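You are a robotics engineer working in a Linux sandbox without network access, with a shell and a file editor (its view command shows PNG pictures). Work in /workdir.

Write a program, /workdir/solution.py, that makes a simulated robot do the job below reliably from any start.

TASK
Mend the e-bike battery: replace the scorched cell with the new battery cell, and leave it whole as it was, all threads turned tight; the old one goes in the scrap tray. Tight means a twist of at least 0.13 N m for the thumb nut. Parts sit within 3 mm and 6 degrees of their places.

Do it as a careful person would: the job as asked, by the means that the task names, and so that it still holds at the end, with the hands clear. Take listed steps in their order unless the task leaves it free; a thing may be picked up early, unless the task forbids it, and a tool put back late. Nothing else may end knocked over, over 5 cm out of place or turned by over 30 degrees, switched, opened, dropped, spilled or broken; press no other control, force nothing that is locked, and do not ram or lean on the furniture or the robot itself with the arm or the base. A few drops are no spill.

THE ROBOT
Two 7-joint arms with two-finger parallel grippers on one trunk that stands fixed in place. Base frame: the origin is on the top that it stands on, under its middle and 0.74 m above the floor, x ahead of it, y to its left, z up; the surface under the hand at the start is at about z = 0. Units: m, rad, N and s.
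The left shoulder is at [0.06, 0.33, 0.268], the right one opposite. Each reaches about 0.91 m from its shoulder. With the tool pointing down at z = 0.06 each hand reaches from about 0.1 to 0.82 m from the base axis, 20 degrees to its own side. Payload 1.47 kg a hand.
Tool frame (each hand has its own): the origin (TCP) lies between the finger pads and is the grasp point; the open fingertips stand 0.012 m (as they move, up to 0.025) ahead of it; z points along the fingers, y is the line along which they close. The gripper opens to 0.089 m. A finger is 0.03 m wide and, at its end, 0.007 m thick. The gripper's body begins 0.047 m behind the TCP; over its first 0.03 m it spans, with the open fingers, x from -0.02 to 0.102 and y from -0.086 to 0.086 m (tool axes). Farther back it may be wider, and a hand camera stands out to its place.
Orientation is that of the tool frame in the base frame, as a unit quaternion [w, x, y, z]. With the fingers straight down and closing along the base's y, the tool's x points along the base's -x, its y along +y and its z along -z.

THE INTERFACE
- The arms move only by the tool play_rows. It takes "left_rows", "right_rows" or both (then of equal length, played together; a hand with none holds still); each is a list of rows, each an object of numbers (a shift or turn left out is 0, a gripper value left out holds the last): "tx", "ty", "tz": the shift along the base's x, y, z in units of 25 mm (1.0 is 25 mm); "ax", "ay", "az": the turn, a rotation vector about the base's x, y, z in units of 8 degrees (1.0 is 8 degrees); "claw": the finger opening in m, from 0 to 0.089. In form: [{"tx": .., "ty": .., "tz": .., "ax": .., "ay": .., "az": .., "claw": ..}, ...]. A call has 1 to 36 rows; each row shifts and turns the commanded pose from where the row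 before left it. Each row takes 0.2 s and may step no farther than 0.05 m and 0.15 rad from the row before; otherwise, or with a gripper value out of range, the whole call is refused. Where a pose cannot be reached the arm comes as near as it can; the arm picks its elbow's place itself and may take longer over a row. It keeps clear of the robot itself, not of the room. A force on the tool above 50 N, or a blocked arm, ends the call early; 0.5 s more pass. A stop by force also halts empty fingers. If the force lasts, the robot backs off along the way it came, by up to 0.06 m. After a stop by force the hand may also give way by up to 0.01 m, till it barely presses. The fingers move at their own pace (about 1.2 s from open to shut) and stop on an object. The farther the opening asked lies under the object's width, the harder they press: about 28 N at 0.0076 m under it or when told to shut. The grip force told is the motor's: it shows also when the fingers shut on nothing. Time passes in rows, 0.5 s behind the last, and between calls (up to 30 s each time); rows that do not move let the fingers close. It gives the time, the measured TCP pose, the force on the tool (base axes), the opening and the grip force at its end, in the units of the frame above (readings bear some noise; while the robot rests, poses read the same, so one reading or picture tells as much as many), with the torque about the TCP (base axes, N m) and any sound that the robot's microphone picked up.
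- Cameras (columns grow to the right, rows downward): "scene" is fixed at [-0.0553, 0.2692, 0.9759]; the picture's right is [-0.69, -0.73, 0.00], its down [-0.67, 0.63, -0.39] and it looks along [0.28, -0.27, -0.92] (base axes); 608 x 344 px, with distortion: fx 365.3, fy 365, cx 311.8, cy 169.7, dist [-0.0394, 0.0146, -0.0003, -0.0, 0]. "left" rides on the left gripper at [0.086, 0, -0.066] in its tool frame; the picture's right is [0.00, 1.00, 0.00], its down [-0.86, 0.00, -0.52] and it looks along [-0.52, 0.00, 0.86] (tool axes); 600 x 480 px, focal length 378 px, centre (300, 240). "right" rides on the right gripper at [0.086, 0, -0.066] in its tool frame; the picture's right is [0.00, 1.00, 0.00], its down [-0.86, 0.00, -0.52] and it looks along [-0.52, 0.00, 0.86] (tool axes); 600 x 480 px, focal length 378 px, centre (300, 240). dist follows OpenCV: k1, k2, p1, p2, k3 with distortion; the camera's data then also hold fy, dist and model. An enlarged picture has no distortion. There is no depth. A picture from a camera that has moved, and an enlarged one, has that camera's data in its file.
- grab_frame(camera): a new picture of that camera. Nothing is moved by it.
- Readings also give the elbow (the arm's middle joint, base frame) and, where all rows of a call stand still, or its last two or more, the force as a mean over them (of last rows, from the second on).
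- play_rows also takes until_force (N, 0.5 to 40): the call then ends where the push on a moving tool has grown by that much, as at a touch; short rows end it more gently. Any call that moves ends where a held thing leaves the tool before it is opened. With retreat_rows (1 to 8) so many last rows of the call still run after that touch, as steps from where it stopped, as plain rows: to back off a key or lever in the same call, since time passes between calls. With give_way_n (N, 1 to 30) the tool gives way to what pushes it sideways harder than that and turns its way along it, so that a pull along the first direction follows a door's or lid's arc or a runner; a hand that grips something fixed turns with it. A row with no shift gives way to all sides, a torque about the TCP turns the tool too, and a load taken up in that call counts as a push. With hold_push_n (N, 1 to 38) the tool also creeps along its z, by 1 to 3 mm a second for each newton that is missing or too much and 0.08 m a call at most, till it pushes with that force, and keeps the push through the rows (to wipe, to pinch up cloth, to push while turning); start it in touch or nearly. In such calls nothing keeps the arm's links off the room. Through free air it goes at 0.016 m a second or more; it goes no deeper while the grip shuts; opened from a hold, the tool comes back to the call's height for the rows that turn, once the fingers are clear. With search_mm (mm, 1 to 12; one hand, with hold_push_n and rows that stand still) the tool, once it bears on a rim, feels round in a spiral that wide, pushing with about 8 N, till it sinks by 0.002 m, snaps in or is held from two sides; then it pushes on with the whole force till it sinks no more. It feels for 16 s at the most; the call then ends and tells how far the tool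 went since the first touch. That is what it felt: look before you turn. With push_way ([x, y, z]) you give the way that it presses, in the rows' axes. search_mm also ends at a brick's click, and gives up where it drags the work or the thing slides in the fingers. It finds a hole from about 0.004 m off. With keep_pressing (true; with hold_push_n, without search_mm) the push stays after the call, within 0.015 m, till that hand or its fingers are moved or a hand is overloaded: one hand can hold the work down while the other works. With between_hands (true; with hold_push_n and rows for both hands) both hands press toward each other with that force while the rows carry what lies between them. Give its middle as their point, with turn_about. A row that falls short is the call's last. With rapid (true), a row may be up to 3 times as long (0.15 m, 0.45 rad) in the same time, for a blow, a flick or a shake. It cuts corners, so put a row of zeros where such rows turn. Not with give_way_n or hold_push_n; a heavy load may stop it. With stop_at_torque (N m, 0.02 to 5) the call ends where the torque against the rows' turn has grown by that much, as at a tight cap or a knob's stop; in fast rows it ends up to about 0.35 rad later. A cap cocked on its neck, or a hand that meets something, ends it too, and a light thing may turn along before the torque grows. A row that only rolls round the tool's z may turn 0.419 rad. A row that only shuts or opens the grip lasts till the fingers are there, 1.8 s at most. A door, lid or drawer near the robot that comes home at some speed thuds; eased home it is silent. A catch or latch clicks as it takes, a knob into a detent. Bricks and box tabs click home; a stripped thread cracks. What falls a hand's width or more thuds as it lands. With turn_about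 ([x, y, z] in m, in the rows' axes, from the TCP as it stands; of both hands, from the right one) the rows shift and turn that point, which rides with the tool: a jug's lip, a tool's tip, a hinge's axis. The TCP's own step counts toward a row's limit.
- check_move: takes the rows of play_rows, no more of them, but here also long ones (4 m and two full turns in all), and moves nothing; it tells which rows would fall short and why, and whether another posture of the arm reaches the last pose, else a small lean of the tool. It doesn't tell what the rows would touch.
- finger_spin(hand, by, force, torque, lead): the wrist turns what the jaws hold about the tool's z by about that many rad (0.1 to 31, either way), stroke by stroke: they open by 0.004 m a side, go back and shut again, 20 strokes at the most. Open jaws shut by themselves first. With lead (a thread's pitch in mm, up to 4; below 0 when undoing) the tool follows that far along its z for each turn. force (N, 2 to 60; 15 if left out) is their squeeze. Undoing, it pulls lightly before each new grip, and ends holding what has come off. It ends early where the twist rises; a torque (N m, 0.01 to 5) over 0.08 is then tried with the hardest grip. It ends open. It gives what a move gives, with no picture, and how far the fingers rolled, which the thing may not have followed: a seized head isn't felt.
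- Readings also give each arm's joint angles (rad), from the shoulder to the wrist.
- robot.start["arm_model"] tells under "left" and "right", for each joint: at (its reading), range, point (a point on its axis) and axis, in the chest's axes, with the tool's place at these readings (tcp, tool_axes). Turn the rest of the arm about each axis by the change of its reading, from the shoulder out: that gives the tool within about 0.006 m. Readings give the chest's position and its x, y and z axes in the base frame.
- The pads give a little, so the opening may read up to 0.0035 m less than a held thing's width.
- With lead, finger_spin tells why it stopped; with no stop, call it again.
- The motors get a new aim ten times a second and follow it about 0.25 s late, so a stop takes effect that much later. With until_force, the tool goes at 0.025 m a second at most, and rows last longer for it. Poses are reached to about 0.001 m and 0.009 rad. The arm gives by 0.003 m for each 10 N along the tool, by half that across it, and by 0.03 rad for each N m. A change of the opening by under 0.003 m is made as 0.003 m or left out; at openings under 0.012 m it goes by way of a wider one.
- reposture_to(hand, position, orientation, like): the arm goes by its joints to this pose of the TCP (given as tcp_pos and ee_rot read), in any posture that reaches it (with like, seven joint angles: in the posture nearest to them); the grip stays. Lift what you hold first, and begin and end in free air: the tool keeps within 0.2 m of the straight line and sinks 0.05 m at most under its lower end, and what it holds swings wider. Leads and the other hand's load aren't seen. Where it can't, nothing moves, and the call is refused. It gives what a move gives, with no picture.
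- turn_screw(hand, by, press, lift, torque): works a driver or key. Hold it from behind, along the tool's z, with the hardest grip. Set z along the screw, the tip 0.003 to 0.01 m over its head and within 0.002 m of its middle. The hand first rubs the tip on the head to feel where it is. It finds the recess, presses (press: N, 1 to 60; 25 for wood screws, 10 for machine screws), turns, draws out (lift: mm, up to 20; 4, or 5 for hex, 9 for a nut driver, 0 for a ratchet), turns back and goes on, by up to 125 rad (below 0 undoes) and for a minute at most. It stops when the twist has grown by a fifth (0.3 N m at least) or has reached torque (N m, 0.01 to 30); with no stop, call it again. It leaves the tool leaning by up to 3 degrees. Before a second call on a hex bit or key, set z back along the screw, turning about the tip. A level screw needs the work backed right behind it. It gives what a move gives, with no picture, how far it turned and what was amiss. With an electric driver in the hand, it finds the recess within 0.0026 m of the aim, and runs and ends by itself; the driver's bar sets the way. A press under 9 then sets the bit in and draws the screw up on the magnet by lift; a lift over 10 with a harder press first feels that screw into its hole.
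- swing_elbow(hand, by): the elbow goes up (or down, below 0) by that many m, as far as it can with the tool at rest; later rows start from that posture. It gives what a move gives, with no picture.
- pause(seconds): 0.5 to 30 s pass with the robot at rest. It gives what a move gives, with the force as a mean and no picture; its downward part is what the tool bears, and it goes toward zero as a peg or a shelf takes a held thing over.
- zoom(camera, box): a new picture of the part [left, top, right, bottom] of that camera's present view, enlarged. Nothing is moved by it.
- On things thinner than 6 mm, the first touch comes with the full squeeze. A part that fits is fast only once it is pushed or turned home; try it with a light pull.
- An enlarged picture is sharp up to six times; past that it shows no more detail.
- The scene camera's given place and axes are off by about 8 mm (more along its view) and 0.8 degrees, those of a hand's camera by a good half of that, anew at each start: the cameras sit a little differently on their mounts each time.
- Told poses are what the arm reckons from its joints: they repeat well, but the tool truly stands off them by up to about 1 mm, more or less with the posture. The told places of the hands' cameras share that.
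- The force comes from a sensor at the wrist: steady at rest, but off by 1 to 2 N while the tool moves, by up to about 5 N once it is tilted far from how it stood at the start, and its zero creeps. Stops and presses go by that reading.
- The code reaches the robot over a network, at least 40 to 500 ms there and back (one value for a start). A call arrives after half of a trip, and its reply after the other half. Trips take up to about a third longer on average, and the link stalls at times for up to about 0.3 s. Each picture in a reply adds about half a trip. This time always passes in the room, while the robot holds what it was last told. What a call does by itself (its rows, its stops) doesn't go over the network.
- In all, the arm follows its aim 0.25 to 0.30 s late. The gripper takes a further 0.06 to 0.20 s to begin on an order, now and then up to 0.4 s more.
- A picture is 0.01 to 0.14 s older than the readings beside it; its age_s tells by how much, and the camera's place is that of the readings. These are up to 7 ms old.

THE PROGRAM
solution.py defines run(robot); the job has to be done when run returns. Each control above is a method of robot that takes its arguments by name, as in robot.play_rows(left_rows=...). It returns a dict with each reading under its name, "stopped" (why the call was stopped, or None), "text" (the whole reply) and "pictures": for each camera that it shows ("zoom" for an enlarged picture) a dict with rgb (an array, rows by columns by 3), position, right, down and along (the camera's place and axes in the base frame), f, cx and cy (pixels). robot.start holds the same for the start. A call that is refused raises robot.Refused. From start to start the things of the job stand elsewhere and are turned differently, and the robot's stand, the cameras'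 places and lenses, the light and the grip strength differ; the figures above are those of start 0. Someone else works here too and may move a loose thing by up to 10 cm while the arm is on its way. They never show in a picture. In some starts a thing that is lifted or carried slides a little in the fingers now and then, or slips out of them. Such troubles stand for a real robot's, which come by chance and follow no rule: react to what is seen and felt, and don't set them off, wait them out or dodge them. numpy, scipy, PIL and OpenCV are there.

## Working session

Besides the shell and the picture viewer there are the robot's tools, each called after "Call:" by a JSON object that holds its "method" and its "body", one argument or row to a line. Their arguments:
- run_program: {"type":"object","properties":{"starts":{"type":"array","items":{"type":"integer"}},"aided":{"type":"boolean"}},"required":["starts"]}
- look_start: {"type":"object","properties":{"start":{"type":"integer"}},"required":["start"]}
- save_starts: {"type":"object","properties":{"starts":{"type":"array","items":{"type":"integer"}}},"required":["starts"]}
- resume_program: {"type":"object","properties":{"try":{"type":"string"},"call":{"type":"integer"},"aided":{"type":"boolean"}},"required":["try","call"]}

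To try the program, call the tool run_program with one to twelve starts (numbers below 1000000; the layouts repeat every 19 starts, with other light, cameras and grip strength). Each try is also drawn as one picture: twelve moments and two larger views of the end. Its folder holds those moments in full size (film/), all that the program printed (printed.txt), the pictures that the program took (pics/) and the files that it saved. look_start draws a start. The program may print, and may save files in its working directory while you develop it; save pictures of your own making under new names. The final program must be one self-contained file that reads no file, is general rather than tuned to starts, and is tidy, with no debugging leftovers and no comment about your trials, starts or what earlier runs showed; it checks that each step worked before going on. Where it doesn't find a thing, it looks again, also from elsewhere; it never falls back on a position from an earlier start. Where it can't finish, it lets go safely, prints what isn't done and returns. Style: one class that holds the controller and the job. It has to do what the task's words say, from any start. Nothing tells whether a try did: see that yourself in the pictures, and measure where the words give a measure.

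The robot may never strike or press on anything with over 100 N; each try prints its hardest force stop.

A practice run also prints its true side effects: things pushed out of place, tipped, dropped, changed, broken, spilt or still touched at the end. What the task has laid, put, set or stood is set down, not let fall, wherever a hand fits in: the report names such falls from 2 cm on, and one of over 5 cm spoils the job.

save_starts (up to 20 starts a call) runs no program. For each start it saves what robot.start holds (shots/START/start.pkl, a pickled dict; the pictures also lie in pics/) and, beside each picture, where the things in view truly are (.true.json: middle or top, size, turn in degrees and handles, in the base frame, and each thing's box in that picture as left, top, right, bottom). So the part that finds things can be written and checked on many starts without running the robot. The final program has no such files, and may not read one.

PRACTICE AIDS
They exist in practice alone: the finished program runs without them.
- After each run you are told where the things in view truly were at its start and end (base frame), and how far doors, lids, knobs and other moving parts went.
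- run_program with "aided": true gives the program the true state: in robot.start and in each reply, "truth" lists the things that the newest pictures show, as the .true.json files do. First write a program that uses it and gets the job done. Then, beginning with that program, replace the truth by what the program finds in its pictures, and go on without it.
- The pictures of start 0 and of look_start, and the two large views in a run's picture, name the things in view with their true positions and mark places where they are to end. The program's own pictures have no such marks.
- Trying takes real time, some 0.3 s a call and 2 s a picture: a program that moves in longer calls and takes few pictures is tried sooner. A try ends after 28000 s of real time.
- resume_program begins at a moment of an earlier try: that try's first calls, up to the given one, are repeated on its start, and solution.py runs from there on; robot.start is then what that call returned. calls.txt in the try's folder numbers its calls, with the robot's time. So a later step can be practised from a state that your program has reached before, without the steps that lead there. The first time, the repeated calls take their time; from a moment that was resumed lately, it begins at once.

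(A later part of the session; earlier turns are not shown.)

```bash
cd /workdir; cat src/d_plan.py
```

```text
    # ---- Finding things ----

    def on_battery(self, place, margin=0.0):
        along, across = (place[:2] - self.battery[:2]) @ axes(self.battery)[:2, :2]
        return abs(along) < 0.16 + margin and abs(across) < 0.028 + margin

    def in_tray(self, place):
        tray = self.places.get('tray')
        return tray is not None and (np.abs((place - tray)[:3] @ axes(tray))[:2] < [0.05, 0.038]).all()

    def seated(self, name):
        """Whether a part is in its own place on the battery, or nearly."""
        if name not in self.seats:
            return name != 'new cell'
        place, seat = self.places[name], self.seats[name]
        return apart(place, seat) < 0.008 and abs(place[2] - seat[2]) < 0.02 and abs(place[4]) < 10

    def rests(self, name, near, anywhere):
        """The ways in which a thing may lie around a place, each with a test of where that can be, and whether aloft."""
        (length, width, height), lying = THINGS[name]['size'], abs(near[4]) > 45
        twins = [place for other, place in self.places.items() if other != name and THINGS[other] is THINGS[name]]
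        tops = self.tops([name, *(other for other in THINGS if THINGS[other]['round'])])
        tops[tops == THINGS['tray']['size'][2]] = TRAY_FLOOR

        def lies_at(level, place):
            under = tops[self.footprint(name, place, -0.003)]
            borne = (under == level).any() and (length > 0.2 or (under <= level).mean() > 0.8)
            return borne and (level or not self.on_battery(place)) and all(apart(place, twin) > 0.012 for twin in twins)

        if name in SEATS and name not in self.seats:
            yield pose((*near[:2], SEATS[name][1]), near[3]), lambda place: self.battery is None or self.on_battery(place), False
            return
        if name in SEATS and (anywhere or self.on_battery(near)):
            seat = self.on_axis(*SEATS[name])
            yield shifted(seat, yaw=180 * round((near[3] - seat[3]) / 180)), lambda place: apart(place, seat) < 0.02 + length / 4, False
        if name in self.places and name not in self.lost and near[2] > (width if lying else height) / 2 + 0.003:
            yield pose(near, near[3], near[4] * lying), lambda place: apart(place, near) < 0.02 + length / 2, True
        for level in np.unique(tops) if anywhere else [0]:
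            yield pose((*near[:2], level + height / 2), near[3]), functools.partial(lies_at, level), level > 0
            if 'cell' in name:
                yield pose((*near[:2], level + width / 2), near[3], -90), functools.partial(lies_at, level), level > 0

    def settled(self, name, place):
        """The pose in which a long thing comes to rest on what stands under it."""
        body, tops = block(THINGS[name]['size'], 0.008), self.tops([name])
        leaning = (pose(place, place[3], tilt) for tilt in sorted(range(-40, 41), key=abs))
        return min((raised(at, self.floor(at, body, tops) - at[2]) for at in leaning), key=lambda at: at[2])

    def in_sight(self, name, place, views):
        """Whether nothing that is known to stand on the table hides a place from all of the views."""
        ground = self.ground((name, 'old cell'), 0)
        rays = (np.linspace(raised(place, THINGS[name]['size'][2] / 2)[:3], view['origin'], 80) for view in views)
        return any((ground[map_cells(ray[:, :2])] < np.maximum(ray[:, 2], 0.035)).all() for ray in rays)

    def spot(self, name, views, near, radius):
        """The likeliest pose of a thing within a radius of a place, and how well the views bear it out."""
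        boxy, best = not THINGS[name]['round'], (None, 0)

        def fit(start, aloft):
            if boxy and aloft:
                start = self.settled(name, self.fit(name, views, start, aloft=True)[0])
            at, share = self.fit(name, views, start, with_ends=boxy)
            return at, share - 0.08 * aloft

        for rest, possible, aloft in self.rests(name, near, anywhere=radius > 0.2 and name in self.seats):
            fits = [fit(start, aloft) for start in (*self.candidates(name, views, rest, radius), rest)
                    if possible(start) and (name not in self.places or self.in_sight(name, start, views))]
            for at, _ in fits[:3] if boxy and len(views) < 3 else ():
                along = [shifted(at, by * THINGS[name]['size'][0] * axes(at)[:, 0]) for by in np.arange(-20, 21) / 60]
                fits.append(fit(self.likeliest(name, views, along), aloft))
            best = max([best, *fits], key=lambda found: found[1])
            if best[1] > 0.85:
                return best
        if boxy and name in self.fallen and best[1]:
            at, share = self.fit(name, views, best[0], aloft=True, with_ends=True)
            if share > best[1] + 0.15:
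                return at, share - 0.15
        return best

    def lookout(self, x, y, tilt):
        return pose((x, y, SAFE_HEIGHT), bearing([x, y] - self.posts[self.hand]) - 180, tilt)

    def sightings(self, name):
        """Search for a thing: from where the hand is, then from the lookouts of both hands."""
        near, views, first = self.places.get(name, pose((0.3, 0.05, 0))), [], self.hand
        if 'cell' in name and name in self.seats and self.on_battery(near):
            yield self.cell_in_seat(name)
        if name in self.places:
            yield self.spot(name, [self.look()], near, 0.3 if name in self.lost else 0.14)
        for hand in sorted(LENS_PLACE, key=lambda hand: hand != first):
            self.work_with(hand)
            for lookout in sorted(LOOKOUTS[hand] + MORE_LOOKOUTS[hand], key=lambda spot: apart(near, spot)):
                if self.approach([[self.lookout(*lookout)]]):
                    views.append(self.look())
                    yield self.spot(name, views[-2:], near, 0.3 if name in self.places and len(views) < 4 else 0.8)

    def find(self, name):
        """Update a thing's place from the first sighting that is sure or as expected, or else from the best one."""
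        hand, place, best = self.hand, None, 0.4
        expected = None if name in self.lost else self.places.get(name)
        for at, share in self.sightings(name):
            if share > best:
                place, best = at, share
                if best > 0.58 or expected is not None and apart(at, expected) < 0.008:
                    break
        self.work_with(hand)
        self.places[name] = self.must(place, f'the {name} is nowhere to be seen')
        self.heights[self.footprint(name, place, 0.03) & (self.heights == WALL)] = 0

    def peer_at(self, place):
        """Map more finely what hems a place in, from above and behind the nearest tall thing."""
        tall = self.grid[self.heights > 0.15] - place[:2]
        way = tall[np.linalg.norm(tall, axis=1).argmin()]
        for out in (0.07, 0.1, 0.13, 0.16):
            spot = place[:2] + way + out * way / max(np.linalg.norm(way), MAP_STEP)
            if self.approach([self.lookout(*spot, tilt)] for tilt in (0, 15, 30)):
                self.carve(self.look(), 0)

    def survey(self):
        """Look the table over with both hands, map it and find the battery, the tray and the new cell."""
        shots = [self.snapshot(hand, self.robot.start['pictures'][hand]) for hand in LENS_PLACE]
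        self.work_with('right')
        for hand in ('left', 'right'):
            self.work_with(hand)
            self.move(THINGS['cover']['opening'])
            for lookout in LOOKOUTS[hand]:
                self.move(self.lookout(*lookout), step=0.045, slack=0.1)
                shots.append(self.grab())
            self.calibrate([shot for shot in shots if shot['hand'] == hand])
        views = [self.develop(shot) for shot in shots]
        table = np.zeros(MAP_SHAPE, np.uint8)
        cv2.fillConvexPoly(table, cv2.convexHull(cv2.findNonZero((self.heights == 0).astype(np.uint8))), 1)
        self.heights[(table == 0) & ((self.grid[..., 0] > 0.56) | (np.abs(self.grid[..., 1]) > 0.57))] = WALL
        for post in ([0, 0], *self.posts.values()):
            around = np.linalg.norm(self.grid - post, axis=2) < 0.13
            self.heights[around] = np.minimum(self.heights[around], 0.03)
        for name in ('cover', 'tray', 'new cell'):
            place, share = self.spot(name, views, pose((0.3, 0.05, 0), -90), 0.8)
            if share > 0.3:
                self.places[name] = place
            else:
                self.find(name)
            self.heights[self.footprint(name, self.places[name], 0.02)] = 0
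            if name == 'cover':
                self.set_battery(self.places[name])

    def set_battery(self, middle):
        self.battery = pose((*middle[:2], 0), middle[3])
        self.places.update({name: self.on_axis(*seat) for name, seat in FIXTURES.items()})

    def on_axis(self, along, height):
        return pose(placed(np.array([along, 0, height]), self.battery), self.battery[3])

    def inspect_row(self):
        """Look at the open row from the side. Gives the view and how much of a colour each cell shows at a height."""
        self.work_with('right')
        views = [self.on_axis(0, 0.19) + pose(side * out * axes(self.battery)[:, 1], -90 * side)
                 for out in (0.05, 0.01) for side in (1, -1)]
        self.must(self.approach([view] for view in views), 'the cells cannot be looked at')
        view = self.look()
        side = np.sign((view['origin'] - self.battery[:3]) @ axes(self.battery)[:, 1])

        def share(colour, low, high):
            patch = box([(-0.003, 0.003), (side * 0.0102, side * 0.0102), (low, high)], 0.001)
            points = placed(patch + CELL_SITES[:, None, None] * [1, 0, 0], self.battery)
            return self.sample(self.mask(view, colour), self.project(view, points)).mean(axis=1)

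        return view, share

    def cell_in_seat(self, name):
        """A sighting of a cell at the scorched one's site; its red end tells how deep it sits."""
        seat = pose((*self.seats[name][:2], CELL_HEIGHT), self.battery[3])
        view, share = self.inspect_row()
        sunk = self.sunk(view, seat)
        if sunk is None or share(THINGS[name]['colour'], 0.04, 0.054)[self.site] < 0.4:
            return None, 0
        return raised(seat, -sunk), 1

    # ---- Keeping clear ----

    def footprint(self, name, place, margin=0.0):
        corners = placed(block(np.add(THINGS[name]['size'], 2 * margin)), place)
        cells = ((corners[:, :2] - MAP_CORNER) / MAP_STEP).round().astype(np.int32)[:, ::-1]
        return cv2.fillConvexPoly(np.zeros(MAP_SHAPE, np.uint8), cv2.convexHull(np.ascontiguousarray(cells)), 1) > 0

    def tops(self, ignore=()):
        """How high the known things reach, as a map."""
        tops = [placed(block(THINGS[name]['size']), place)[:, 2].max().round(4) * self.footprint(name, place)
                for name, place in self.places.items() if name not in ignore]
        return np.max([np.zeros(MAP_SHAPE), *tops], axis=0)

    def ground(self, ignore=(), margin=2):
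        """How high whatever stands on the table reaches, with a margin of some map cells all round."""
        heights = np.maximum(self.heights, self.tops(ignore))
        for post in self.posts.values():
            heights = np.maximum(heights, 0.065 * (np.linalg.norm(self.grid - post, axis=2) < 0.07))
        for post in ([0, 0], *self.posts.values()):
            heights[np.linalg.norm(self.grid - post, axis=2) < POST + 0.01 * margin] = CLUTTER_TOP
        return ndimage.maximum_filter(heights, 2 * margin + 1)

    def parts_on_battery(self):
        return tuple(name for name, place in self.places.items() if self.on_battery(place))

    def hull(self, width):
        """Points of the hand and of what it holds, in the tool frame."""
        points = [filled(sum(hand_boxes(width), []))]
        if self.held:
            thing = THINGS[self.held['name']]
            load = block(np.add(thing['size'], 0 if thing['round'] else [0.01, 0.01, 0]), 0.012)
            points.append((placed(load, self.load_pose()) - self.aim[:3]) @ tool_axes(self.aim))
        return np.concatenate(points)

    @staticmethod
    def floor(tool, hull, ground):
        """How low the TCP can go at a pose."""
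        points = hull @ tool_axes(tool).T
        return (ground[map_cells(points[:, :2] + tool[:2])] - points[:, 2]).max()

    def within_reach(self, tool, spare=0.0):
        """A rough test of whether the wrist is neither too near to the shoulder nor too far, nor fully wound."""
        wrist = backed(tool, WRIST)[:3] - [*self.posts[self.hand], SHOULDER]
        return (np.hypot(*wrist[:2]) > 0.2 + spare and np.linalg.norm(wrist) < 0.73 - spare
                and abs(wrap(tool[3] - self.radial_yaw(tool))) < 178 - 600 * spare)

    def clear(self, path, hull, ground):
        """Whether the hand stays in the arm's reach and above the ground along a path."""
        return all(self.within_reach(tool) and self.floor(tool, hull, ground) < tool[2] + 0.001
                   for tool in reversed(self.along(path, 0.015, 8)))

    def travel_costs(self, hull, ground, tilt):
        """For each yaw and each node of a coarse map, the cost of getting there by a short, low way within reach.

        A load is kept from the foot of tall things, where the hand could not pick it up if it fell.
        """
        nodes, rim = self.grid[::NODE, ::NODE], 70
        nook = ramp(ndimage.distance_transform_edt(ground < 0.12)[::NODE, ::NODE] * MAP_STEP, 0.11, 0.04) * bool(self.held)
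        padded, tolls = np.pad(ground, rim, 'edge'), []
        for yaw in YAWS:
            tool = pose((0, 0, 0), yaw, tilt)
            points = hull @ tool_axes(tool).T
            points = points[np.argsort(points[:, 2])]
            cells, lowest = np.unique((points[:, :2] / MAP_STEP / 2).round().astype(int) * 2 + rim, axis=0, return_index=True)
            floor = np.zeros(nodes.shape[:2], np.float32)
            for (i, j), z in zip(cells, points[lowest, 2]):
                np.maximum(floor, padded[i:i + MAP_SHAPE[0]:NODE, j:j + MAP_SHAPE[1]:NODE] - z, out=floor)
            climb = (np.maximum(floor + points[0, 2] - (0 if self.held else 0.1), 0) / 0.05) ** 2
            wrists = nodes + backed(tool, WRIST)[:2]
            x, y = np.moveaxis(wrists - self.posts[self.hand], -1, 0)
            cramped = np.min([np.linalg.norm(wrists - post, axis=2) for post in self.posts.values()], axis=0) < 0.23
            stretch = np.hypot(np.hypot(x, y), floor + 0.03 + backed(tool, WRIST)[2] - SHOULDER)
            tolls.append(1 + climb + 0.3 * ndimage.maximum_filter(climb, 3) + 4 * nook + 30 * cramped
                         + 30 * (stretch > 0.7) + 300 * (np.abs(yaw - bearing((x, y)) + 180) > 170))
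        tolls, costs = np.array(tolls, np.float32), np.full(np.shape(tolls), np.inf, np.float32)
        costs[node_at(self.aim)] = 0
        for _ in range(100):
            costs = np.minimum(costs, ndimage.minimum_filter(costs, 3) + tolls)
        return costs

    def cheapest_way(self, goal, costs):
        """The smoothed chain of poses that leads from the hand to a goal at the least cost."""
        chain, home = [np.array(node_at(goal))], node_at(self.aim)
        while 0 < costs[tuple(chain[-1])] < np.inf:
            around = (chain[-1] + box([(-1, 1)] * 3).astype(int)).clip(0, np.subtract(costs.shape, 1))
            chain.append(around[np.argmin(costs[tuple(around.T)] + 0.01 * np.linalg.norm(around - home, axis=1))])
        chain = ndimage.uniform_filter1d(np.array(chain[::-1], float), 3, axis=0, mode='nearest')
        tilts = np.linspace(self.aim[4], goal[4], len(chain))
        return [self.aim, *(pose((*(MAP_CORNER + NODE * MAP_STEP * node[1:]), 0), np.interp(node[0], range(len(YAWS)), YAWS), tilt)
                            for node, tilt in zip(chain[1:-1], tilts[1:])), goal]

    def headroom(self):
        """The gap to keep under the hand and its load; a tall load may slide down in the fingers."""
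        return 0.032 if self.held and THINGS[self.held['name']]['size'][2] > 0.05 else 0.015

    def lifted(self, corners, hull, ground):
        """Poses a row apart through the corners of a way. A load rises late and sinks early, so it is carried low.

        Where the way begins or ends close beside something tall, it passes that without a margin.
        """
        start, goal, legs = corners[0], corners[-1], np.diff(corners, axis=0)
        rows = np.maximum(np.linalg.norm(legs[:, :2], axis=1) / self.pace(), np.linalg.norm(legs[:, 3:], axis=1) / TURN)
        marks = np.r_[0, np.cumsum(rows + 1e-6)]
        samples = np.linspace(0, marks[-1], 2 * int(np.ceil(marks[-1])) + 1)
        tools = np.stack([np.interp(samples, marks, values) for values in np.transpose(corners)], 1)
        roomy, tight = (np.array([self.floor(tool, hull, heights) for tool in tools])
                        for heights in (ground, ndimage.minimum_filter(ground, 7)))
        beside = (roomy > tight + 0.1) & (roomy > 0.16)
        beside = np.logical_and.accumulate(beside) | np.logical_and.accumulate(beside[::-1])[::-1]
        low = np.array([self.floor(tool, hull, np.where(ground < 0.12, ground, 0)) for tool in tools])
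        needs = ndimage.maximum_filter1d(np.where(beside, np.maximum(tight, low), roomy) + self.headroom(), 5)
        if not self.held:
            needs = np.maximum(needs, np.linspace(start[2], goal[2], len(needs))).clip(TRAVEL_HEIGHT * (apart(start, goal) > 0.02))
        needs[[0, -1]] = np.maximum(needs[[0, -1]], [start[2], goal[2]])
        tools[:, 2] = np.minimum(np.maximum.accumulate(needs), np.maximum.accumulate(needs[::-1])[::-1])
        if self.held:
            tools[:, 2] = np.minimum(tools[:, 2], ndimage.grey_closing(needs, 11, mode='nearest'))
        return [*tools[::2], goal]

    def routes(self, goal, hull, ground, costs):
        """Ways from the hand's pose to a goal. The straight one comes first, unless it climbs or a load could roll off."""
        straight = self.lifted([self.aim, goal], hull, ground)
        rolls = self.held and THINGS[self.held['name']]['round'] and apart(self.aim, goal) > 0.06
        plain = not rolls and max(tool[2] for tool in straight) < max(straight[0][2], straight[-2][2]) + 0.03
        if plain:
            yield straight
        yield self.lifted(self.cheapest_way(goal, costs((self.aim[4] + goal[4]) // 10 * 5)), hull, ground)
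        if not plain:
            yield straight

    def reachable(self, path):
        """The robot's own word on a path: True, False, or None if its last pose is beyond the arm altogether."""
        rows = next(rows for rows in (self.rows(path, 0.05 * k, 20 * k) for k in range(1, 20)) if len(rows) <= 36)
        text = self.call('check_move', **{self.hand + '_rows': rows})['text']
        return None if 'no clear posture' in text else 'fall short' not in text

    def clear_works(self, works, ignore, opening):
        """Those of the works, lists of poses, along which the hand touches nothing; the tightest come last.

        The things named in ignore are no obstacle to the fingers, which are taken to be at the given opening.
        """
        hull, body, tight = self.hull(opening), filled(hand_boxes(0)[1]), []
        grounds = [(self.ground(ignore, margin), self.ground((), margin)) for margin in (0, 1)]

        def fits(work, some, whole):
            return self.clear(work, hull, some) and self.clear(work, body, whole) and self.clear(work[:1], hull, whole)

        for work in works:
            work = [shifted(tool, yaw=self.unwound(work[0])[3] - work[0][3]) for tool in work]
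            if fits(work, *grounds[1]):
                yield work
            else:
                tight.append(work)
        yield from (work for work in tight if fits(work, *grounds[0]))

    def approach(self, works, ignore=(), opening=None):
        """Go to the start of the first work that is clear and in reach, and give that work.

        On the way, the hand keeps above any place that the tray or the new cell may have been moved to.
        """
        if any(apart(self.aim, post) < 0.2 for post in self.posts.values()):
            self.make_room()
        hull, ground = self.hull(self.sensed('grip_width')), self.ground()
        wary = np.max([ground] + [THINGS[name]['size'][2] * self.footprint(name, place, 0.1) for name, place
                                  in self.places.items() if name in ('tray', 'new cell') and name not in ignore], axis=0)
        costs = functools.lru_cache(lambda tilt: self.travel_costs(hull, wary, tilt))
        for work in self.clear_works(works, ignore, opening or self.sensed('grip_width')):
            for way in self.routes(work[0], hull, wary, costs):
                path = way[:-2:len(way) // 16 + 1] + way[-2:] + work[1:]
                verdict = self.reachable(path)
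                if verdict is not None and self.ease_elbow(path):
                    verdict = self.reachable(path)
                if verdict:
                    self.move(way[0], None, *way[1:-1], None, way[-1])
                    return work
                if verdict is None:
                    break
        return None

    def make_room(self):
        """If the arm is hemmed in and cannot rise, shift it sideways to where it can."""
        hull, ground = self.hull(self.sensed('grip_width')), self.ground((), 0)
        for step in sorted(box([(-0.06, 0.06), (-0.06, 0.06), (0, 0)], 0.03), key=np.linalg.norm):
            aside = shifted(self.aim, step)
            if (not step.any() or self.clear([self.aim, aside], hull, ground)) and self.reachable([aside, raised(aside, 0.05)]):
                self.move(aside, slack=0.1)
                return

    def free_places(self, name, tilt=0.0):
        """Places on the table to set a thing down at, best first: roomy, away from loose things and not far off."""
        thing, ground = THINGS[name], self.ground()
        length, width, height = np.ptp(placed(block(thing['size']), pose((0, 0, 0), 0, tilt)), axis=0)
        if 'nut' in name and 'bar' not in self.seats:
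            for lane in itertools.islice(self.free_places('bar'), 1):
                ground = np.maximum(ground, 0.01 * self.footprint('bar', lane, 0.02))
        loose = np.any([self.footprint(*entry) for entry in self.places.items() if not self.on_battery(entry[1])], axis=0)
        for end in {'new cell', 'tray'} & set(self.places):
            loose[map_cells(np.linspace(self.places[end][:2], self.battery[:2], 50))] = True
        room, leeway, sky = (ndimage.distance_transform_edt(free) * MAP_STEP for free in (ground == 0, ~loose, ground < 0.12))
        merit = ramp(room - width / 2, 0, 0.06) + 0.6 * ramp(leeway, 0, 0.15) + 0.5 * ramp(sky, 0.03, 0.16)
        merit[room < width / 2 + 0.015] = -np.inf
        spots = self.grid[::2, ::2].reshape(-1, 2)
        spots = spots[(np.abs(np.linalg.norm(spots - self.posts['right'], axis=1) - 0.45) < 0.16) & (spots[:, 0] > 0.1)
                      & (np.linalg.norm(spots - self.posts['left'], axis=1) > 0.23)]
        yaws = self.battery[3] + np.arange(-180, 180, 15)
        spines = np.linspace(-0.5, 0.5, 15)[:, None] * (length - width) * [[axes(pose((0, 0, 0), yaw))[:2, 0]] for yaw in yaws]
        wrists = spots[:, None] - self.posts[self.hand] + [
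            backed(self.tool_for(pose((0, 0, 0), yaw, tilt)), WRIST)[:2] for yaw in yaws]
        wound = np.abs(wrap(yaws - self.held['twist'] - bearing(np.moveaxis(wrists, -1, 0)) + 180))
        askew = wound if thing['round'] else np.abs(yaws - self.battery[3])
        hull, laden = filled(sum(hand_boxes(thing['opening']), [])), self.hull(self.held['opening'])
        way = np.linalg.norm(spots - self.aim[:2], axis=1)
        if thing['round']:
            costs = self.travel_costs(laden, ground, self.aim[4]).min(axis=0)[tuple(np.array(map_cells(spots)) // NODE)]
            way = np.minimum(costs - costs.min(), 60) * NODE * MAP_STEP
        worth = (merit[map_cells(spots[:, None, None] + spines)].min(axis=2) - 9 * ramp(wound, 110, 170) - askew / 400
                 - 4 * ramp(np.abs(np.linalg.norm(wrists, axis=2) - 0.45), 0.17, 0.24)
                 - 0.75 * (way + np.linalg.norm(spots - self.battery[:2], axis=1))[:, None])
        tried = [self.load_pose()] if tilt else []

        def can_be_taken(grip):
            work = [self.unwound(backed(grip, 0.08)), self.unwound(grip)]
            return (all(self.within_reach(tool, 0.03) for tool in work) and self.clear(work, hull, ground)
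                    and (not tilt or self.reachable(work)))

        for index in np.argsort(-worth, axis=None)[:(worth > -5).sum()]:
            place = pose((*spots[index // len(yaws)], height / 2), yaws[index % len(yaws)], tilt)
            grips = self.lying_grips(place, *LYING_GRIPS[0][:2]) if tilt else [[raised(place, thing['rise'] + thing['behind'])]]
            if (all(apart(place, other) > 0.04 or abs(wrap(place[3] - other[3])) > 40 for other in tried)
                    and (name != self.held['name'] or self.clear([raised(self.tool_for(place), 0.01)], laden, ground))
                    and any(can_be_taken(grip) for grip, in grips)):
                tried.append(place)
                yield place
```

```bash
cd /workdir; cat src/e_handle.py
```

```text
    # ---- Handling ----

    @staticmethod
    def must(outcome, trouble):
        if outcome is None or outcome is False:
            raise RuntimeError(trouble)
        return outcome

    def upright_grips(self, name, tilts=(0,), asides=(0,), higher=0.0):
        """Grips on a thing that stands; aside draws the pads off its middle, to keep them from what is behind it.

        A loose round thing is gripped twice, crosswise, where there is room; that centres it.
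        """
        thing, place = THINGS[name], self.places[name]
        any_side = 'nut' in name or 'cell' in name and not self.seated(name)
        yaws = self.radial_yaw(place) + np.array(sorted(range(-165, 180, 15), key=abs)) if any_side else (
            place[3] + np.array([0, 180]))
        for aside, tilt in itertools.product(asides, tilts):
            for twist, yaw in itertools.product((90, -90, 0) if any_side and not tilt and not aside else (0,), yaws):
                facing = pose(place, yaw, place[4] * np.cos(np.radians(yaw - place[3])))
                point = pose(placed(np.array([aside if tilt > 0 else -aside, 0, thing['rise'] + higher]), facing), yaw, tilt)
                grip = backed(point, thing['behind']) if thing['rise'] else raised(
                    point, finger_depth(0, tilt) - finger_depth(0, 0) + thing['behind'])
                yield [shifted(grip, yaw=-twist / 2), shifted(grip, yaw=twist / 2)] if twist else [grip]

    @staticmethod
    def lying_grips(place, ways, points):
        """Grips on a lying cell at points in its own frame, with the fingers just clear of the table."""
        place = pose(place, place[3] + 180 * (place[4] > 0), -90)
        for (turn, tilt), point in itertools.product(ways, points):
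            height = place[2] - 0.0055 + finger_depth(CELL['size'][2 if turn % 180 else 1], tilt)
            yield [pose((*placed(np.array(point), place)[:2], height), place[3] + turn, tilt)]

    def grip_works(self, name, choices):
        """Ways to take a thing: a viewpoint, a nearer one, the grips, the lift and the way out."""
        for grips in choices:
            first, last = grips[0], grips[-1]
            if any(apart(first, old) < 0.01 and abs(wrap(first[3] - old[3])) + abs(first[4] - old[4]) < 20 for old in self.spent):
                continue
            leaning = last[4] and not self.seated(name)
            lift = raised(last, 0.008 if leaning else 0.022)
            out = backed(lift, 0.05 if leaning else 0.01 * (THINGS[name]['size'][2] > 0.05))
            if THINGS[name]['round']:
                yield [backed(first, 0.08), backed(first, 0.04), *grips, lift, out]
                continue
            for up, ahead in ((0.11, 0.11), (0.16, 0.05), (0.2, 0)):
                yield [shifted(raised(first, up), ahead * axes(first)[:, 0]), raised(first, 0.11), *grips, lift, out]

    def same_place(self, name, place):
        known, thing = self.places[name], THINGS[name]
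        turned = abs(wrap(place[3] - known[3])) > 2.5 and (not thing['round'] or abs(known[4]) > 45)
        return not turned and (np.abs((place - known)[:3] @ axes(known)) < np.multiply(thing['size'], 0.04) + 0.005).all()

    def sight(self, name, grips):
        """Come up to a thing for one of the grips, looking twice on the way. Gives the work, aimed anew."""
        steady = False
        for _ in range(5):
            before = self.places[name]
            ignore = self.parts_on_battery() if self.seated(name) else (name, 'tray')[:1 + self.in_tray(before)]
            work = self.approach(self.grip_works(name, grips()), ignore)
            if work is None or 'cell' in name and self.seated(name):
                return work
            viewpoint = self.aim
            if not steady:
                self.find(name)
            change = self.places[name] - before
            self.must(bool(abs(change[4]) < 45), f'the {name} does not lie as it did')
            change[3:] *= [bool(before[4]) or not THINGS[name]['round'], 0]
            work = [tool + change for tool in work]
            moved, left = not self.same_place(name, before), apart(self.aim, viewpoint) > 0.01
            steady = left and not moved
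            if moved or left or not self.reachable(work[1:]):
                continue
            self.move(work[1])
            place, share = self.fit(name, [self.look()], self.places[name])
            if share > 0.3 and self.same_place(name, place):
                return work
        raise RuntimeError(f'the {name} does not stay in sight')

    def squeeze(self, name):
        """Shut the fingers on a thing, and give way to it if it is fixed. Tells whether it is a nut on its rim."""
        widths = THINGS[name]['size'][1:] if abs(self.places[name][4]) > 45 or 'nut' in name else THINGS[name]['size'][1]
        self.move(0.0)
        self.must(bool(np.abs(self.sensed('grip_width') - widths).min() < 0.004), f'the fingers missed the {name}')
        if self.seated(name):
            across = self.aim_axes[:, 1]
            self.move(shifted(self.aim, across * ((self.grab()['tcp'] - self.aim[:3]) @ across)))
        return 'nut' in name and self.sensed('grip_width') < 0.017

    def hold(self, name, opening, on_rim=False):
        """Note how the thing that the fingers are shut on sits in the hand. A twist means a grip by its ends."""
        place = self.places.pop(name)
        turn = wrap(place[3] - self.aim[3])
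        twist = 90 * np.sign(turn) if abs(place[4]) > 45 and abs(abs(turn) - 90) < 45 else 0
        flipped = abs(turn) > 90 and not twist
        self.held = dict(name=name, offset=(place[:3] - self.aim[:3]) @ self.aim_axes * [1, 0, 1], twist=twist,
                         tilt=self.aim[4] - (-place[4] if flipped else place[4]), opening=opening,
                         width=float(self.sensed('grip_width')), on_rim=on_rim)
        if flipped and name in self.seats and not THINGS[name]['round']:
            self.seats[name] = shifted(self.seats[name], yaw=180)

    def measure_load(self):
        """Look how the held thing sits in the hand; it may have slid."""
        name, view, place = self.held['name'], self.look(), self.load_pose()
        if name == 'cover':
            sag = self.sag(view, place) - 0.002
            self.must(bool(abs(sag) < 0.006), 'the cover has slid in the fingers')
            place = raised(place, -max(sag - 0.0015, 0))
        elif name == 'bar':
            place, share = self.fit(name, [view], place, in_hand=True)
            self.must(bool(share > 0.5), f'the {name} sits askew in the hand')
        elif name == 'new cell':
            place = raised(place, -max((self.sunk(view, place) or 0) - 0.001, 0))
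        elif 'nut' in name:
            drop = self.must(self.bore_shift(view, place), f'the {name} sits askew in the hand')
            place = raised(place, -drop * (drop > 0.0015))
        self.held.update(offset=(place[:3] - self.aim[:3]) @ self.aim_axes * [1, 0, 1], tilt=self.aim[4] - place[4])

    def pick(self, name, grips, opening):
        """Take a thing and lift it a little. Tells whether the working hand found a way to it."""
        self.get_set(opening)
        work = self.sight(name, grips)
        if work is None:
            return False
        _, _, first, *second, lift, out = work
        seated = self.seated(name)
        self.spent += [first] * (not seated)
        self.move(backed(first, 0.036))
        self.must(self.move(first, step=0.005, until_force=4), f'the fingers met something on the way to the {name}')
        on_rim = self.squeeze(name)
        for grip in second:
            self.move(opening, grip, turn=20)
            if self.squeeze(name):
                self.move(opening, first, turn=20)
                self.squeeze(name)
                on_rim, lift, out = True, pose(lift, first[3]), pose(out, first[3])
            self.places[name][:2] = self.aim[:2]
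        self.hold(name, opening, on_rim)
        if name not in self.seats:
            with contextlib.suppress(RuntimeError):
                self.measure_load()
            self.seats[name] = self.load_pose()
        grip = self.aim
        if not self.move(raised(grip, lift[2] - first[2]), step=0.005, slack=1, until_force=38) or self.lag() > 0.012:
            self.move(grip)
            self.let_go()
            raise RuntimeError(f'the {name} is stuck')
        self.move(self.aim + out - lift, step=0.02)
        self.spent = []
        return True

    def fetch(self, name, tilt=0.0):
        """Take a thing with whichever hand and grip get at it, the plainest first."""
        thing = THINGS[name]
        if abs(self.places[name][4]) > 45:
            styles = [(lambda style=style: self.lying_grips(self.places[name], *style), opening)
                      for *style, opening in LYING_GRIPS]
        else:
            most, asides = (15, (0,)) if self.seated(name) else (thing['lean'], thing['asides'])
            tilts = dict.fromkeys(lean for lean in (tilt, 0, -15, 15, 30, -30, 24, 45, -45) if abs(lean) <= most)
            grips = functools.partial(self.upright_grips, name, tilts, asides)
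            higher = 0.01 * ('cell' in name and not self.seated(name))
            styles = [(grips, thing['opening']), (functools.partial(grips, higher), thing['size'][1] + 0.01)]
        for hand in ('right', 'left'):
            self.work_with(hand)
            if any(self.pick(name, *style) for style in styles):
                return
            self.peer_at(self.places[name])
        self.spent = []
        raise RuntimeError(f'there is no way to the {name}')

    def let_go(self):
        """Open the fingers where they are and draw back."""
        name, opening = self.held['name'], self.held['opening']
        self.places[name], self.held = self.load_pose(), None
        self.places[name][4] = 90 * round(self.places[name][4] / 90) * ('cell' in name)
        self.move(opening)
        self.move(withdrawn(self.aim, 0.08 if THINGS[name]['round'] else 0.11), slack=0.05)

    def hover(self, places, ignore=()):
        """Carry the held thing over the first of the places that the hand gets to. Gives the work, if there is one."""
        goals = (self.tool_for(place) for place in places)
        height = self.headroom() + (0.025 if ignore else 0.005)
        return self.approach(([raised(goal, height), goal, withdrawn(goal, 0.08), goal] for goal in goals),
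                             ignore, self.held['opening'])

    def put(self, places, ignore=()):
        """Set the held thing down at the first of the places that the hand gets to. Tells whether there was one."""
        work = self.hover(places, ignore)
        if work is None:
            return False
        if self.touch_down(work[1]) > 0.003:
            self.held['offset'] += self.aim_axes[2] * -np.clip(self.touch_down(work[1], 8), 0, 0.012)
        self.let_go()
        return True

    def put_aside(self):
        """Set the held thing down on the table: upright, or a cell that was taken lying once more on its side."""
        name, lean = self.held['name'], self.held['tilt']
        tilts = [0] if -50 < lean < 95 and not self.held['twist'] else []
        if abs(lean) > 25 and 'cell' in name:
            tilts.append(-90 * np.sign(lean))
        self.must(any(self.put(itertools.islice(self.free_places(name, tilt), 80)) for tilt in tilts),
                  f'there is no room for the {name}')
        self.find(name)

    def seat(self, works, slack):
        """Lower the held part into its seat, feeling round for it if it stands higher than slack.

        Gives the work that was used, or None if the hand found no way to the seat.
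        """
        name = self.held['name']
        work = self.approach(works, self.parts_on_battery(), self.held['opening'])
        if work is None:
            return None
        self.measure_load()
        goal = self.tool_for(pose(self.seats[name], work[0][3]))
        self.move(pose((*goal[:2], self.aim[2]), *goal[3:]))
        if self.touch_down(goal) > slack and self.touch_down(goal, 6) > slack:
            self.feel_for_hole()
            if self.aim[2] - goal[2] > slack or apart(self.aim, goal) > 0.006:
                self.move(pose((*self.aim[:2], work[0][2]), *self.aim[3:]), step=0.01)
                self.fallen.add(name)
                raise RuntimeError(f'the {name} does not go into its seat')
        return work

    def press_home(self):
        """Push the held cover down till it snaps in."""
        self.move(raised(self.aim, -0.03), step=0.003, slack=1, until_force=33)
        self.follow()
        self.must('snap' in self.reading['text'] or bool(self.load_pose()[2] < self.seats['cover'][2] + 0.0013),
                  'the cover does not snap in')

    def over_seat(self, yaw=None):
        """The poses of the hand with the held part just clear of the battery, and in its seat."""
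        name = self.held['name']
        seat = self.seats[name] if yaw is None else pose(self.seats[name], yaw)
        goal = self.tool_for(seat)
        bottom = (0.078 if 'cell' in name else 0.099) + self.headroom()
        return [raised(goal, bottom - seat[2] + THINGS[name]['size'][2] / 2), goal]

    # ---- The thumb nuts ----

    def stroke_works(self, name, place):
        """Ways to turn a nut: down to it at one end of a range of yaws, round to the other end, and up again.

        The range that it was undone in comes first, as the robot has checked that one with open fingers.
        """
        ranges = [self.radial_yaw(place) + off + np.array([span, -span]) / 2
                  for span in (180, 120, 90, 60) for off in sorted(range(-135, 136, 15), key=abs)]
        for yaws in (self.strokes.get(name, ranges[0]), *ranges):
            high, low = (pose(raised(place, NUT['behind']), yaw) for yaw in yaws)
            yield [raised(high, 0.03), high, low, raised(low, 0.03)]

    def stroke(self, start, end, **guard):
        """Take a new grip on a nut at one pose and turn it to another. Tells whether the turn ran to its end."""
        self.aim[2] += (self.sensed('tcp_pos')[2] - self.aim[2]) / 3
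        self.move(0.028, pose(start, self.aim[3]), start, None, 0.0, *([] if guard else [end]), turn=23)
        self.must(bool(self.sensed('grip_width') > 0.017), 'the fingers missed the nut')
        return not guard or self.move(end, **guard)

    def unscrew(self, name):
        """Turn a nut off its stud and end holding it."""
        self.work_with('right')
        self.get_set(NUT['opening'] + 0.006)
        _, high, low, _ = self.must(self.approach(self.stroke_works(name, self.places[name]), self.parts_on_battery()),
                                    f'there is no way to the {name}')
        self.strokes[name] = high[3], low[3]
        self.look()
        self.move(NUT['opening'], pose((*self.places[name][:2], self.aim[2]), high[3]))
        self.must(self.move(pose((*self.aim[:2], high[2]), high[3]), step=0.005, until_force=4),
                  f'the fingers met something on the way to the {name}')
        self.squeeze(name)
        self.move(0.03, pose(self.aim, max(high[3] - 90, low[3])), turn=23)
        self.squeeze(name)
        loosened, self.seats[name] = name in self.seats, pose((*self.aim[:2], SEATS[name][1]))
        span, grip = high[3] - low[3], pose((*self.aim[:2], high[2]), low[3])
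        rise = THREAD_PITCH * span / 360
        for count in range(int(2 * THREAD_LENGTH / rise)):
            self.stroke(raised(grip, count * rise), shifted(grip, (0, 0, (count + 1) * rise), span))
            if (loosened or count * rise > 0.85 * THREAD_LENGTH) and self.comes_off():
                self.places[name] = raised(self.aim, -NUT['behind'])
                self.hold(name, NUT['opening'])
                self.move(raised(self.aim, 0.02), step=0.005)
                return
        raise RuntimeError(f'the {name} does not come off')

    def comes_off(self):
        """Pull lightly at the gripped nut and tell whether it follows."""
        start, height, force = self.aim.copy(), self.sensed('tcp_pos')[2], self.sensed('force')[2]
        self.move(raised(start, 0.004), None, None, slack=0.01)
        if self.sensed('tcp_pos')[2] - height > 0.0025 and self.sensed('force')[2] - force > -2.5:
            return True
        self.move(start)
        return False

    def tip_over(self, name):
        """Set the held nut down with the hand leaning back, so that it falls over."""
        lean = TIPPED - self.held['tilt']
        height = finger_depth(0, TIPPED) + 0.002 - self.tool_for(pose((0, 0, 0), 0, lean))[2]
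        places = (pose((*place[:2], height), place[3] + off, lean)
                  for place in itertools.islice(self.free_places(name), 200) for off in (0, 15, -15))
        self.must(self.put(places), f'there is no room to turn the {name} over')
        self.places[name][2] = NUT['size'][2] / 2
        self.find(name)

    def turn_over(self, name):
        """Take the held nut anew with the hand leaning forward and tip it onto its rim, then onto its other face."""
        self.put_aside()
        self.must(self.pick(name, lambda: self.upright_grips(name, (-33, -25)), NUT['opening']),
                  f'there is no room to turn the {name} over')
        self.tip_over(name)
        yaw = self.aim[3]
        if self.pick(name, lambda: [[pose(raised(self.places[name], NUT['behind']), yaw)]], NUT['opening']):
            self.tip_over(name)

    def screw_on(self, name):
        """Set the held nut on its stud, run it down and turn it tight. Tells whether it was done.

        A nut that is upside down finds no thread and drops over the stud; it is lifted off and turned over.
        """
        if self.held['on_rim'] or self.bore_shift(self.look(), self.load_pose()) is None:
            self.tip_over(name)
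            return False
        work = self.seat(self.stroke_works(name, self.seats[name]), THREAD_LENGTH + 0.0025)
        if work is None:
            return False
        height = self.load_pose()[2] + NUT['behind'] - 0.0008
        if self.load_pose()[2] < self.seats[name][2] + 0.002:
            self.move(raised(self.aim, 0.025), step=0.005)
            self.turn_over(name)
            return False
        self.places[name], self.held = self.seats[name], None
        self.run_down(name, *work[1:3], height)
        return True

    def run_down(self, name, high, low, height):
        span, seated = high[3] - low[3], high[2]
        fall, torques = THREAD_PITCH * span / 360, [0.24, 0.24, 0.21, 0.18]
        for _ in range(int(2 * THREAD_LENGTH / fall)):
            start, end = raised(high, height - seated), raised(low, max(height - fall - seated, 0))
            height = end[2]
            if self.stroke(start, end, turn=23, stop_at_torque=0.1):
                continue
            if not self.stroke(pose(end, high[3]), pose(end, high[3] - 60), turn=1.7, stop_at_torque=torques[0]):
                self.move(NUT['opening'], high, raised(high, 0.03), turn=15)
                return
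            torques = torques[1:] or torques
        raise RuntimeError(f'the {name} does not get tight')
```

```bash
cd /workdir; cat src/f_job.py
```

```text
    # ---- The job ----

    def take_off(self, name):
        """Take the cover, a nut or the bar off the battery and set it down on the table."""
        if name not in self.places:
            self.places[name] = self.on_axis(*SEATS[name])
        if self.seated(name) or self.on_battery(self.places[name], 0.03) or self.in_tray(self.places[name]):
            if 'nut' in name and self.seated(name):
                self.unscrew(name)
            else:
                self.fetch(name)
            self.put_aside()

    def open_cover(self):
        self.take_off('cover')
        self.set_battery(self.seats['cover'])
        self.places.update({name: self.on_axis(*SEATS[name]) for name in ('bar', 'first nut', 'second nut')})

    def grip_suits(self):
        """Whether the held thing can go to its place as it is gripped."""
        name, tool = self.held['name'], self.tool_for(np.zeros(5))
        lean, aside = {'cover': (5, 0.01), 'bar': (30, 0.1), 'old cell': (180, 0.1), 'new cell': (20, 0.004)}.get(name, (5, 0.002))
        return abs(tool[4]) < lean and np.hypot(*tool[:2]) < aside and not self.held['twist']

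    def bring(self, name, deliver, tilt=0.0):
        """Take a thing and deliver it. Till the grip suits that, set it down on the table and take it anew."""
        for _ in range(4):
            self.fetch(name, tilt)
            if self.grip_suits() and deliver():
                return
            if self.held:
                self.put_aside()
        raise RuntimeError(f'the {name} cannot be brought to its place')

    def find_old_cell(self):
        first, second = self.seats['first nut'], self.seats['second nut']
        self.set_battery(pose((first + second) / 2, bearing(first - second)))
        share = self.inspect_row()[1]
        green, brown = share('green', 0.036, 0.054), share('brown', 0.036, 0.054)
        self.site = np.argmax(brown - green)
        self.must(bool(green[self.site] < 0.4), 'no cell looks scorched')
        self.must(bool(share('red', 0.066, 0.073)[self.site] > 0.4), 'the new cell would have to go in upside down')
        self.places['old cell'] = self.on_axis(CELL_SITES[self.site], CELL_HEIGHT)

    def scrap_old_cell(self):
        self.find_tray()
        fell, self.fallen = 'old cell' in self.fallen, self.fallen - {'old cell'}
        if fell or not self.in_tray(self.places['old cell']):
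            spare = apart(self.places['tray'], self.posts['right']) + 0.02 - 0.235
            tilt = 0 if spare > 0 else np.degrees(np.arcsin(max(spare / WRIST, -0.5))) - 3
            self.bring('old cell', self.set_in_tray, tilt)
            self.find_tray()
            self.find('old cell')
            self.must(bool(self.in_tray(self.places['old cell'])), 'the old cell is not in the tray')

    def find_tray(self):
        self.work_with('right')
        self.move(WIDE)
        tray = self.places['tray']
        away = (tray[:2] - self.posts['right']) / apart(tray, self.posts['right'])
        self.approach([pose((*(tray[:2] + out * away), up), self.radial_yaw(tray) + off)]
                      for up, out, off in itertools.product((0.2, 0.3), (0, 0.04, 0.08, 0.12), (0, 45, -45)))
        self.find('tray')

    def set_in_tray(self):
        """Carry the held cell over the tray, see that the tray is still there, and set the cell down in it."""
        if self.hover(self.tray_places(), ('tray',)) is None:
            return False
        place, share = self.spot('tray', [self.look()], self.places['tray'], 0.14)
        if share > 0.58 and apart(place, self.places['tray']) > 0.012:
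            self.places['tray'] = place
        return self.put(self.tray_places(), ('tray',))

    def tray_places(self):
        """Places in the tray for the held cell: upright, or lying if that is how it was taken."""
        tray, lean, (width, _, length) = self.places['tray'], self.held['tilt'], CELL['size']
        if abs(lean) > 58:
            return [pose((*tray[:2], TRAY_FLOOR + width / 2), tray[3] + flip, -90 * np.sign(lean)) for flip in (0, 180)]
        away = (tray[:2] - self.posts['right']) / apart(tray, self.posts['right'])
        return [pose((*(tray[:2] + out * away), TRAY_FLOOR + length / 2), self.radial_yaw(tray) + off)
                for out in (0, 0.012, 0.022) for off in sorted(range(-180, 180, 30), key=abs)]

    def fit_new_cell(self):
        name = 'new cell'
        self.seats[name] = self.seats['old cell']
        if not self.seated(name) or self.places[name][2] > CELL_HEIGHT + 0.007:
            self.bring(name, lambda: self.seat((self.over_seat(self.battery[3] + flip) for flip in (0, 180)), 0.008))
            self.let_go()
        self.find(name)
        self.must(bool(self.seated(name) and self.places[name][2] < CELL_HEIGHT + 0.007),
                  'the new cell is not in its seat')

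    def put_on(self, name):
        if 'nut' in name:
            if self.seated(name):
                self.take_off(name)
            self.bring(name, lambda: self.screw_on(name))
            return
        self.bring(name, lambda: self.seat([self.over_seat()], 0.0045 if name == 'cover' else 0.003))
        if name == 'cover':
            self.press_home()
        self.let_go()

    def recover(self):
        """After a setback: set down what is held, or open the fingers and draw back. Look for what was lost."""
        if self.held:
            self.put_aside()
        else:
            self.move(min(max(0.04, float(self.sensed('grip_width')) + 0.01), WIDE), slack=0.1)
            self.move(backed(self.aim, np.clip(0.16 - self.aim[2], 0, 0.08)), slack=0.1)
            if not self.lost:
                self.stand_ready()
        while self.lost:
            self.find(self.lost[-1])
            self.lost.pop()

    def give_up(self):
        """Let go safely: at a free place or, failing that, on whatever is under the hand."""
        if self.held and self.attempt(self.put_aside, 1) and self.held:
            self.move(raised(self.aim, -self.aim[2]), step=0.005, slack=1, until_force=5)
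            self.let_go()
        self.stand_ready()

    def attempt(self, step, tries=8):
        """Do a step, recovering from setbacks. Gives the last trouble if it does not work."""
        last = None
        for _ in range(tries):
            try:
                if last:
                    self.recover()
                step()
                return None
            except (RuntimeError, ArithmeticError, LookupError, ValueError) as trouble:
                last = trouble
        return last

    def run(self):
        steps = [('look the table over', self.survey), ('take the cover off', self.open_cover),
                 *((f'take the {name} off', lambda name=name: self.take_off(name))
                   for name in ('first nut', 'second nut', 'bar')),
                 ('find the scorched cell', self.find_old_cell),
                 ('put the scorched cell in the scrap tray', self.scrap_old_cell),
                 ('fit the new cell', self.fit_new_cell),
                 *((f'put the {name} back on', lambda name=name: self.put_on(name))
                   for name in ('bar', 'second nut', 'first nut', 'cover'))]
        for done, (title, step) in enumerate(steps):
            trouble = self.attempt(step)
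            if trouble:
                self.attempt(self.give_up, 2)
                print(f'Stopped because {trouble}. Not done:', '; '.join(title for title, _ in steps[done:]))
                return
        self.attempt(self.stand_ready, 2)
        print('The battery is mended.')


def run(robot):
    BatteryMender(robot).run()
```

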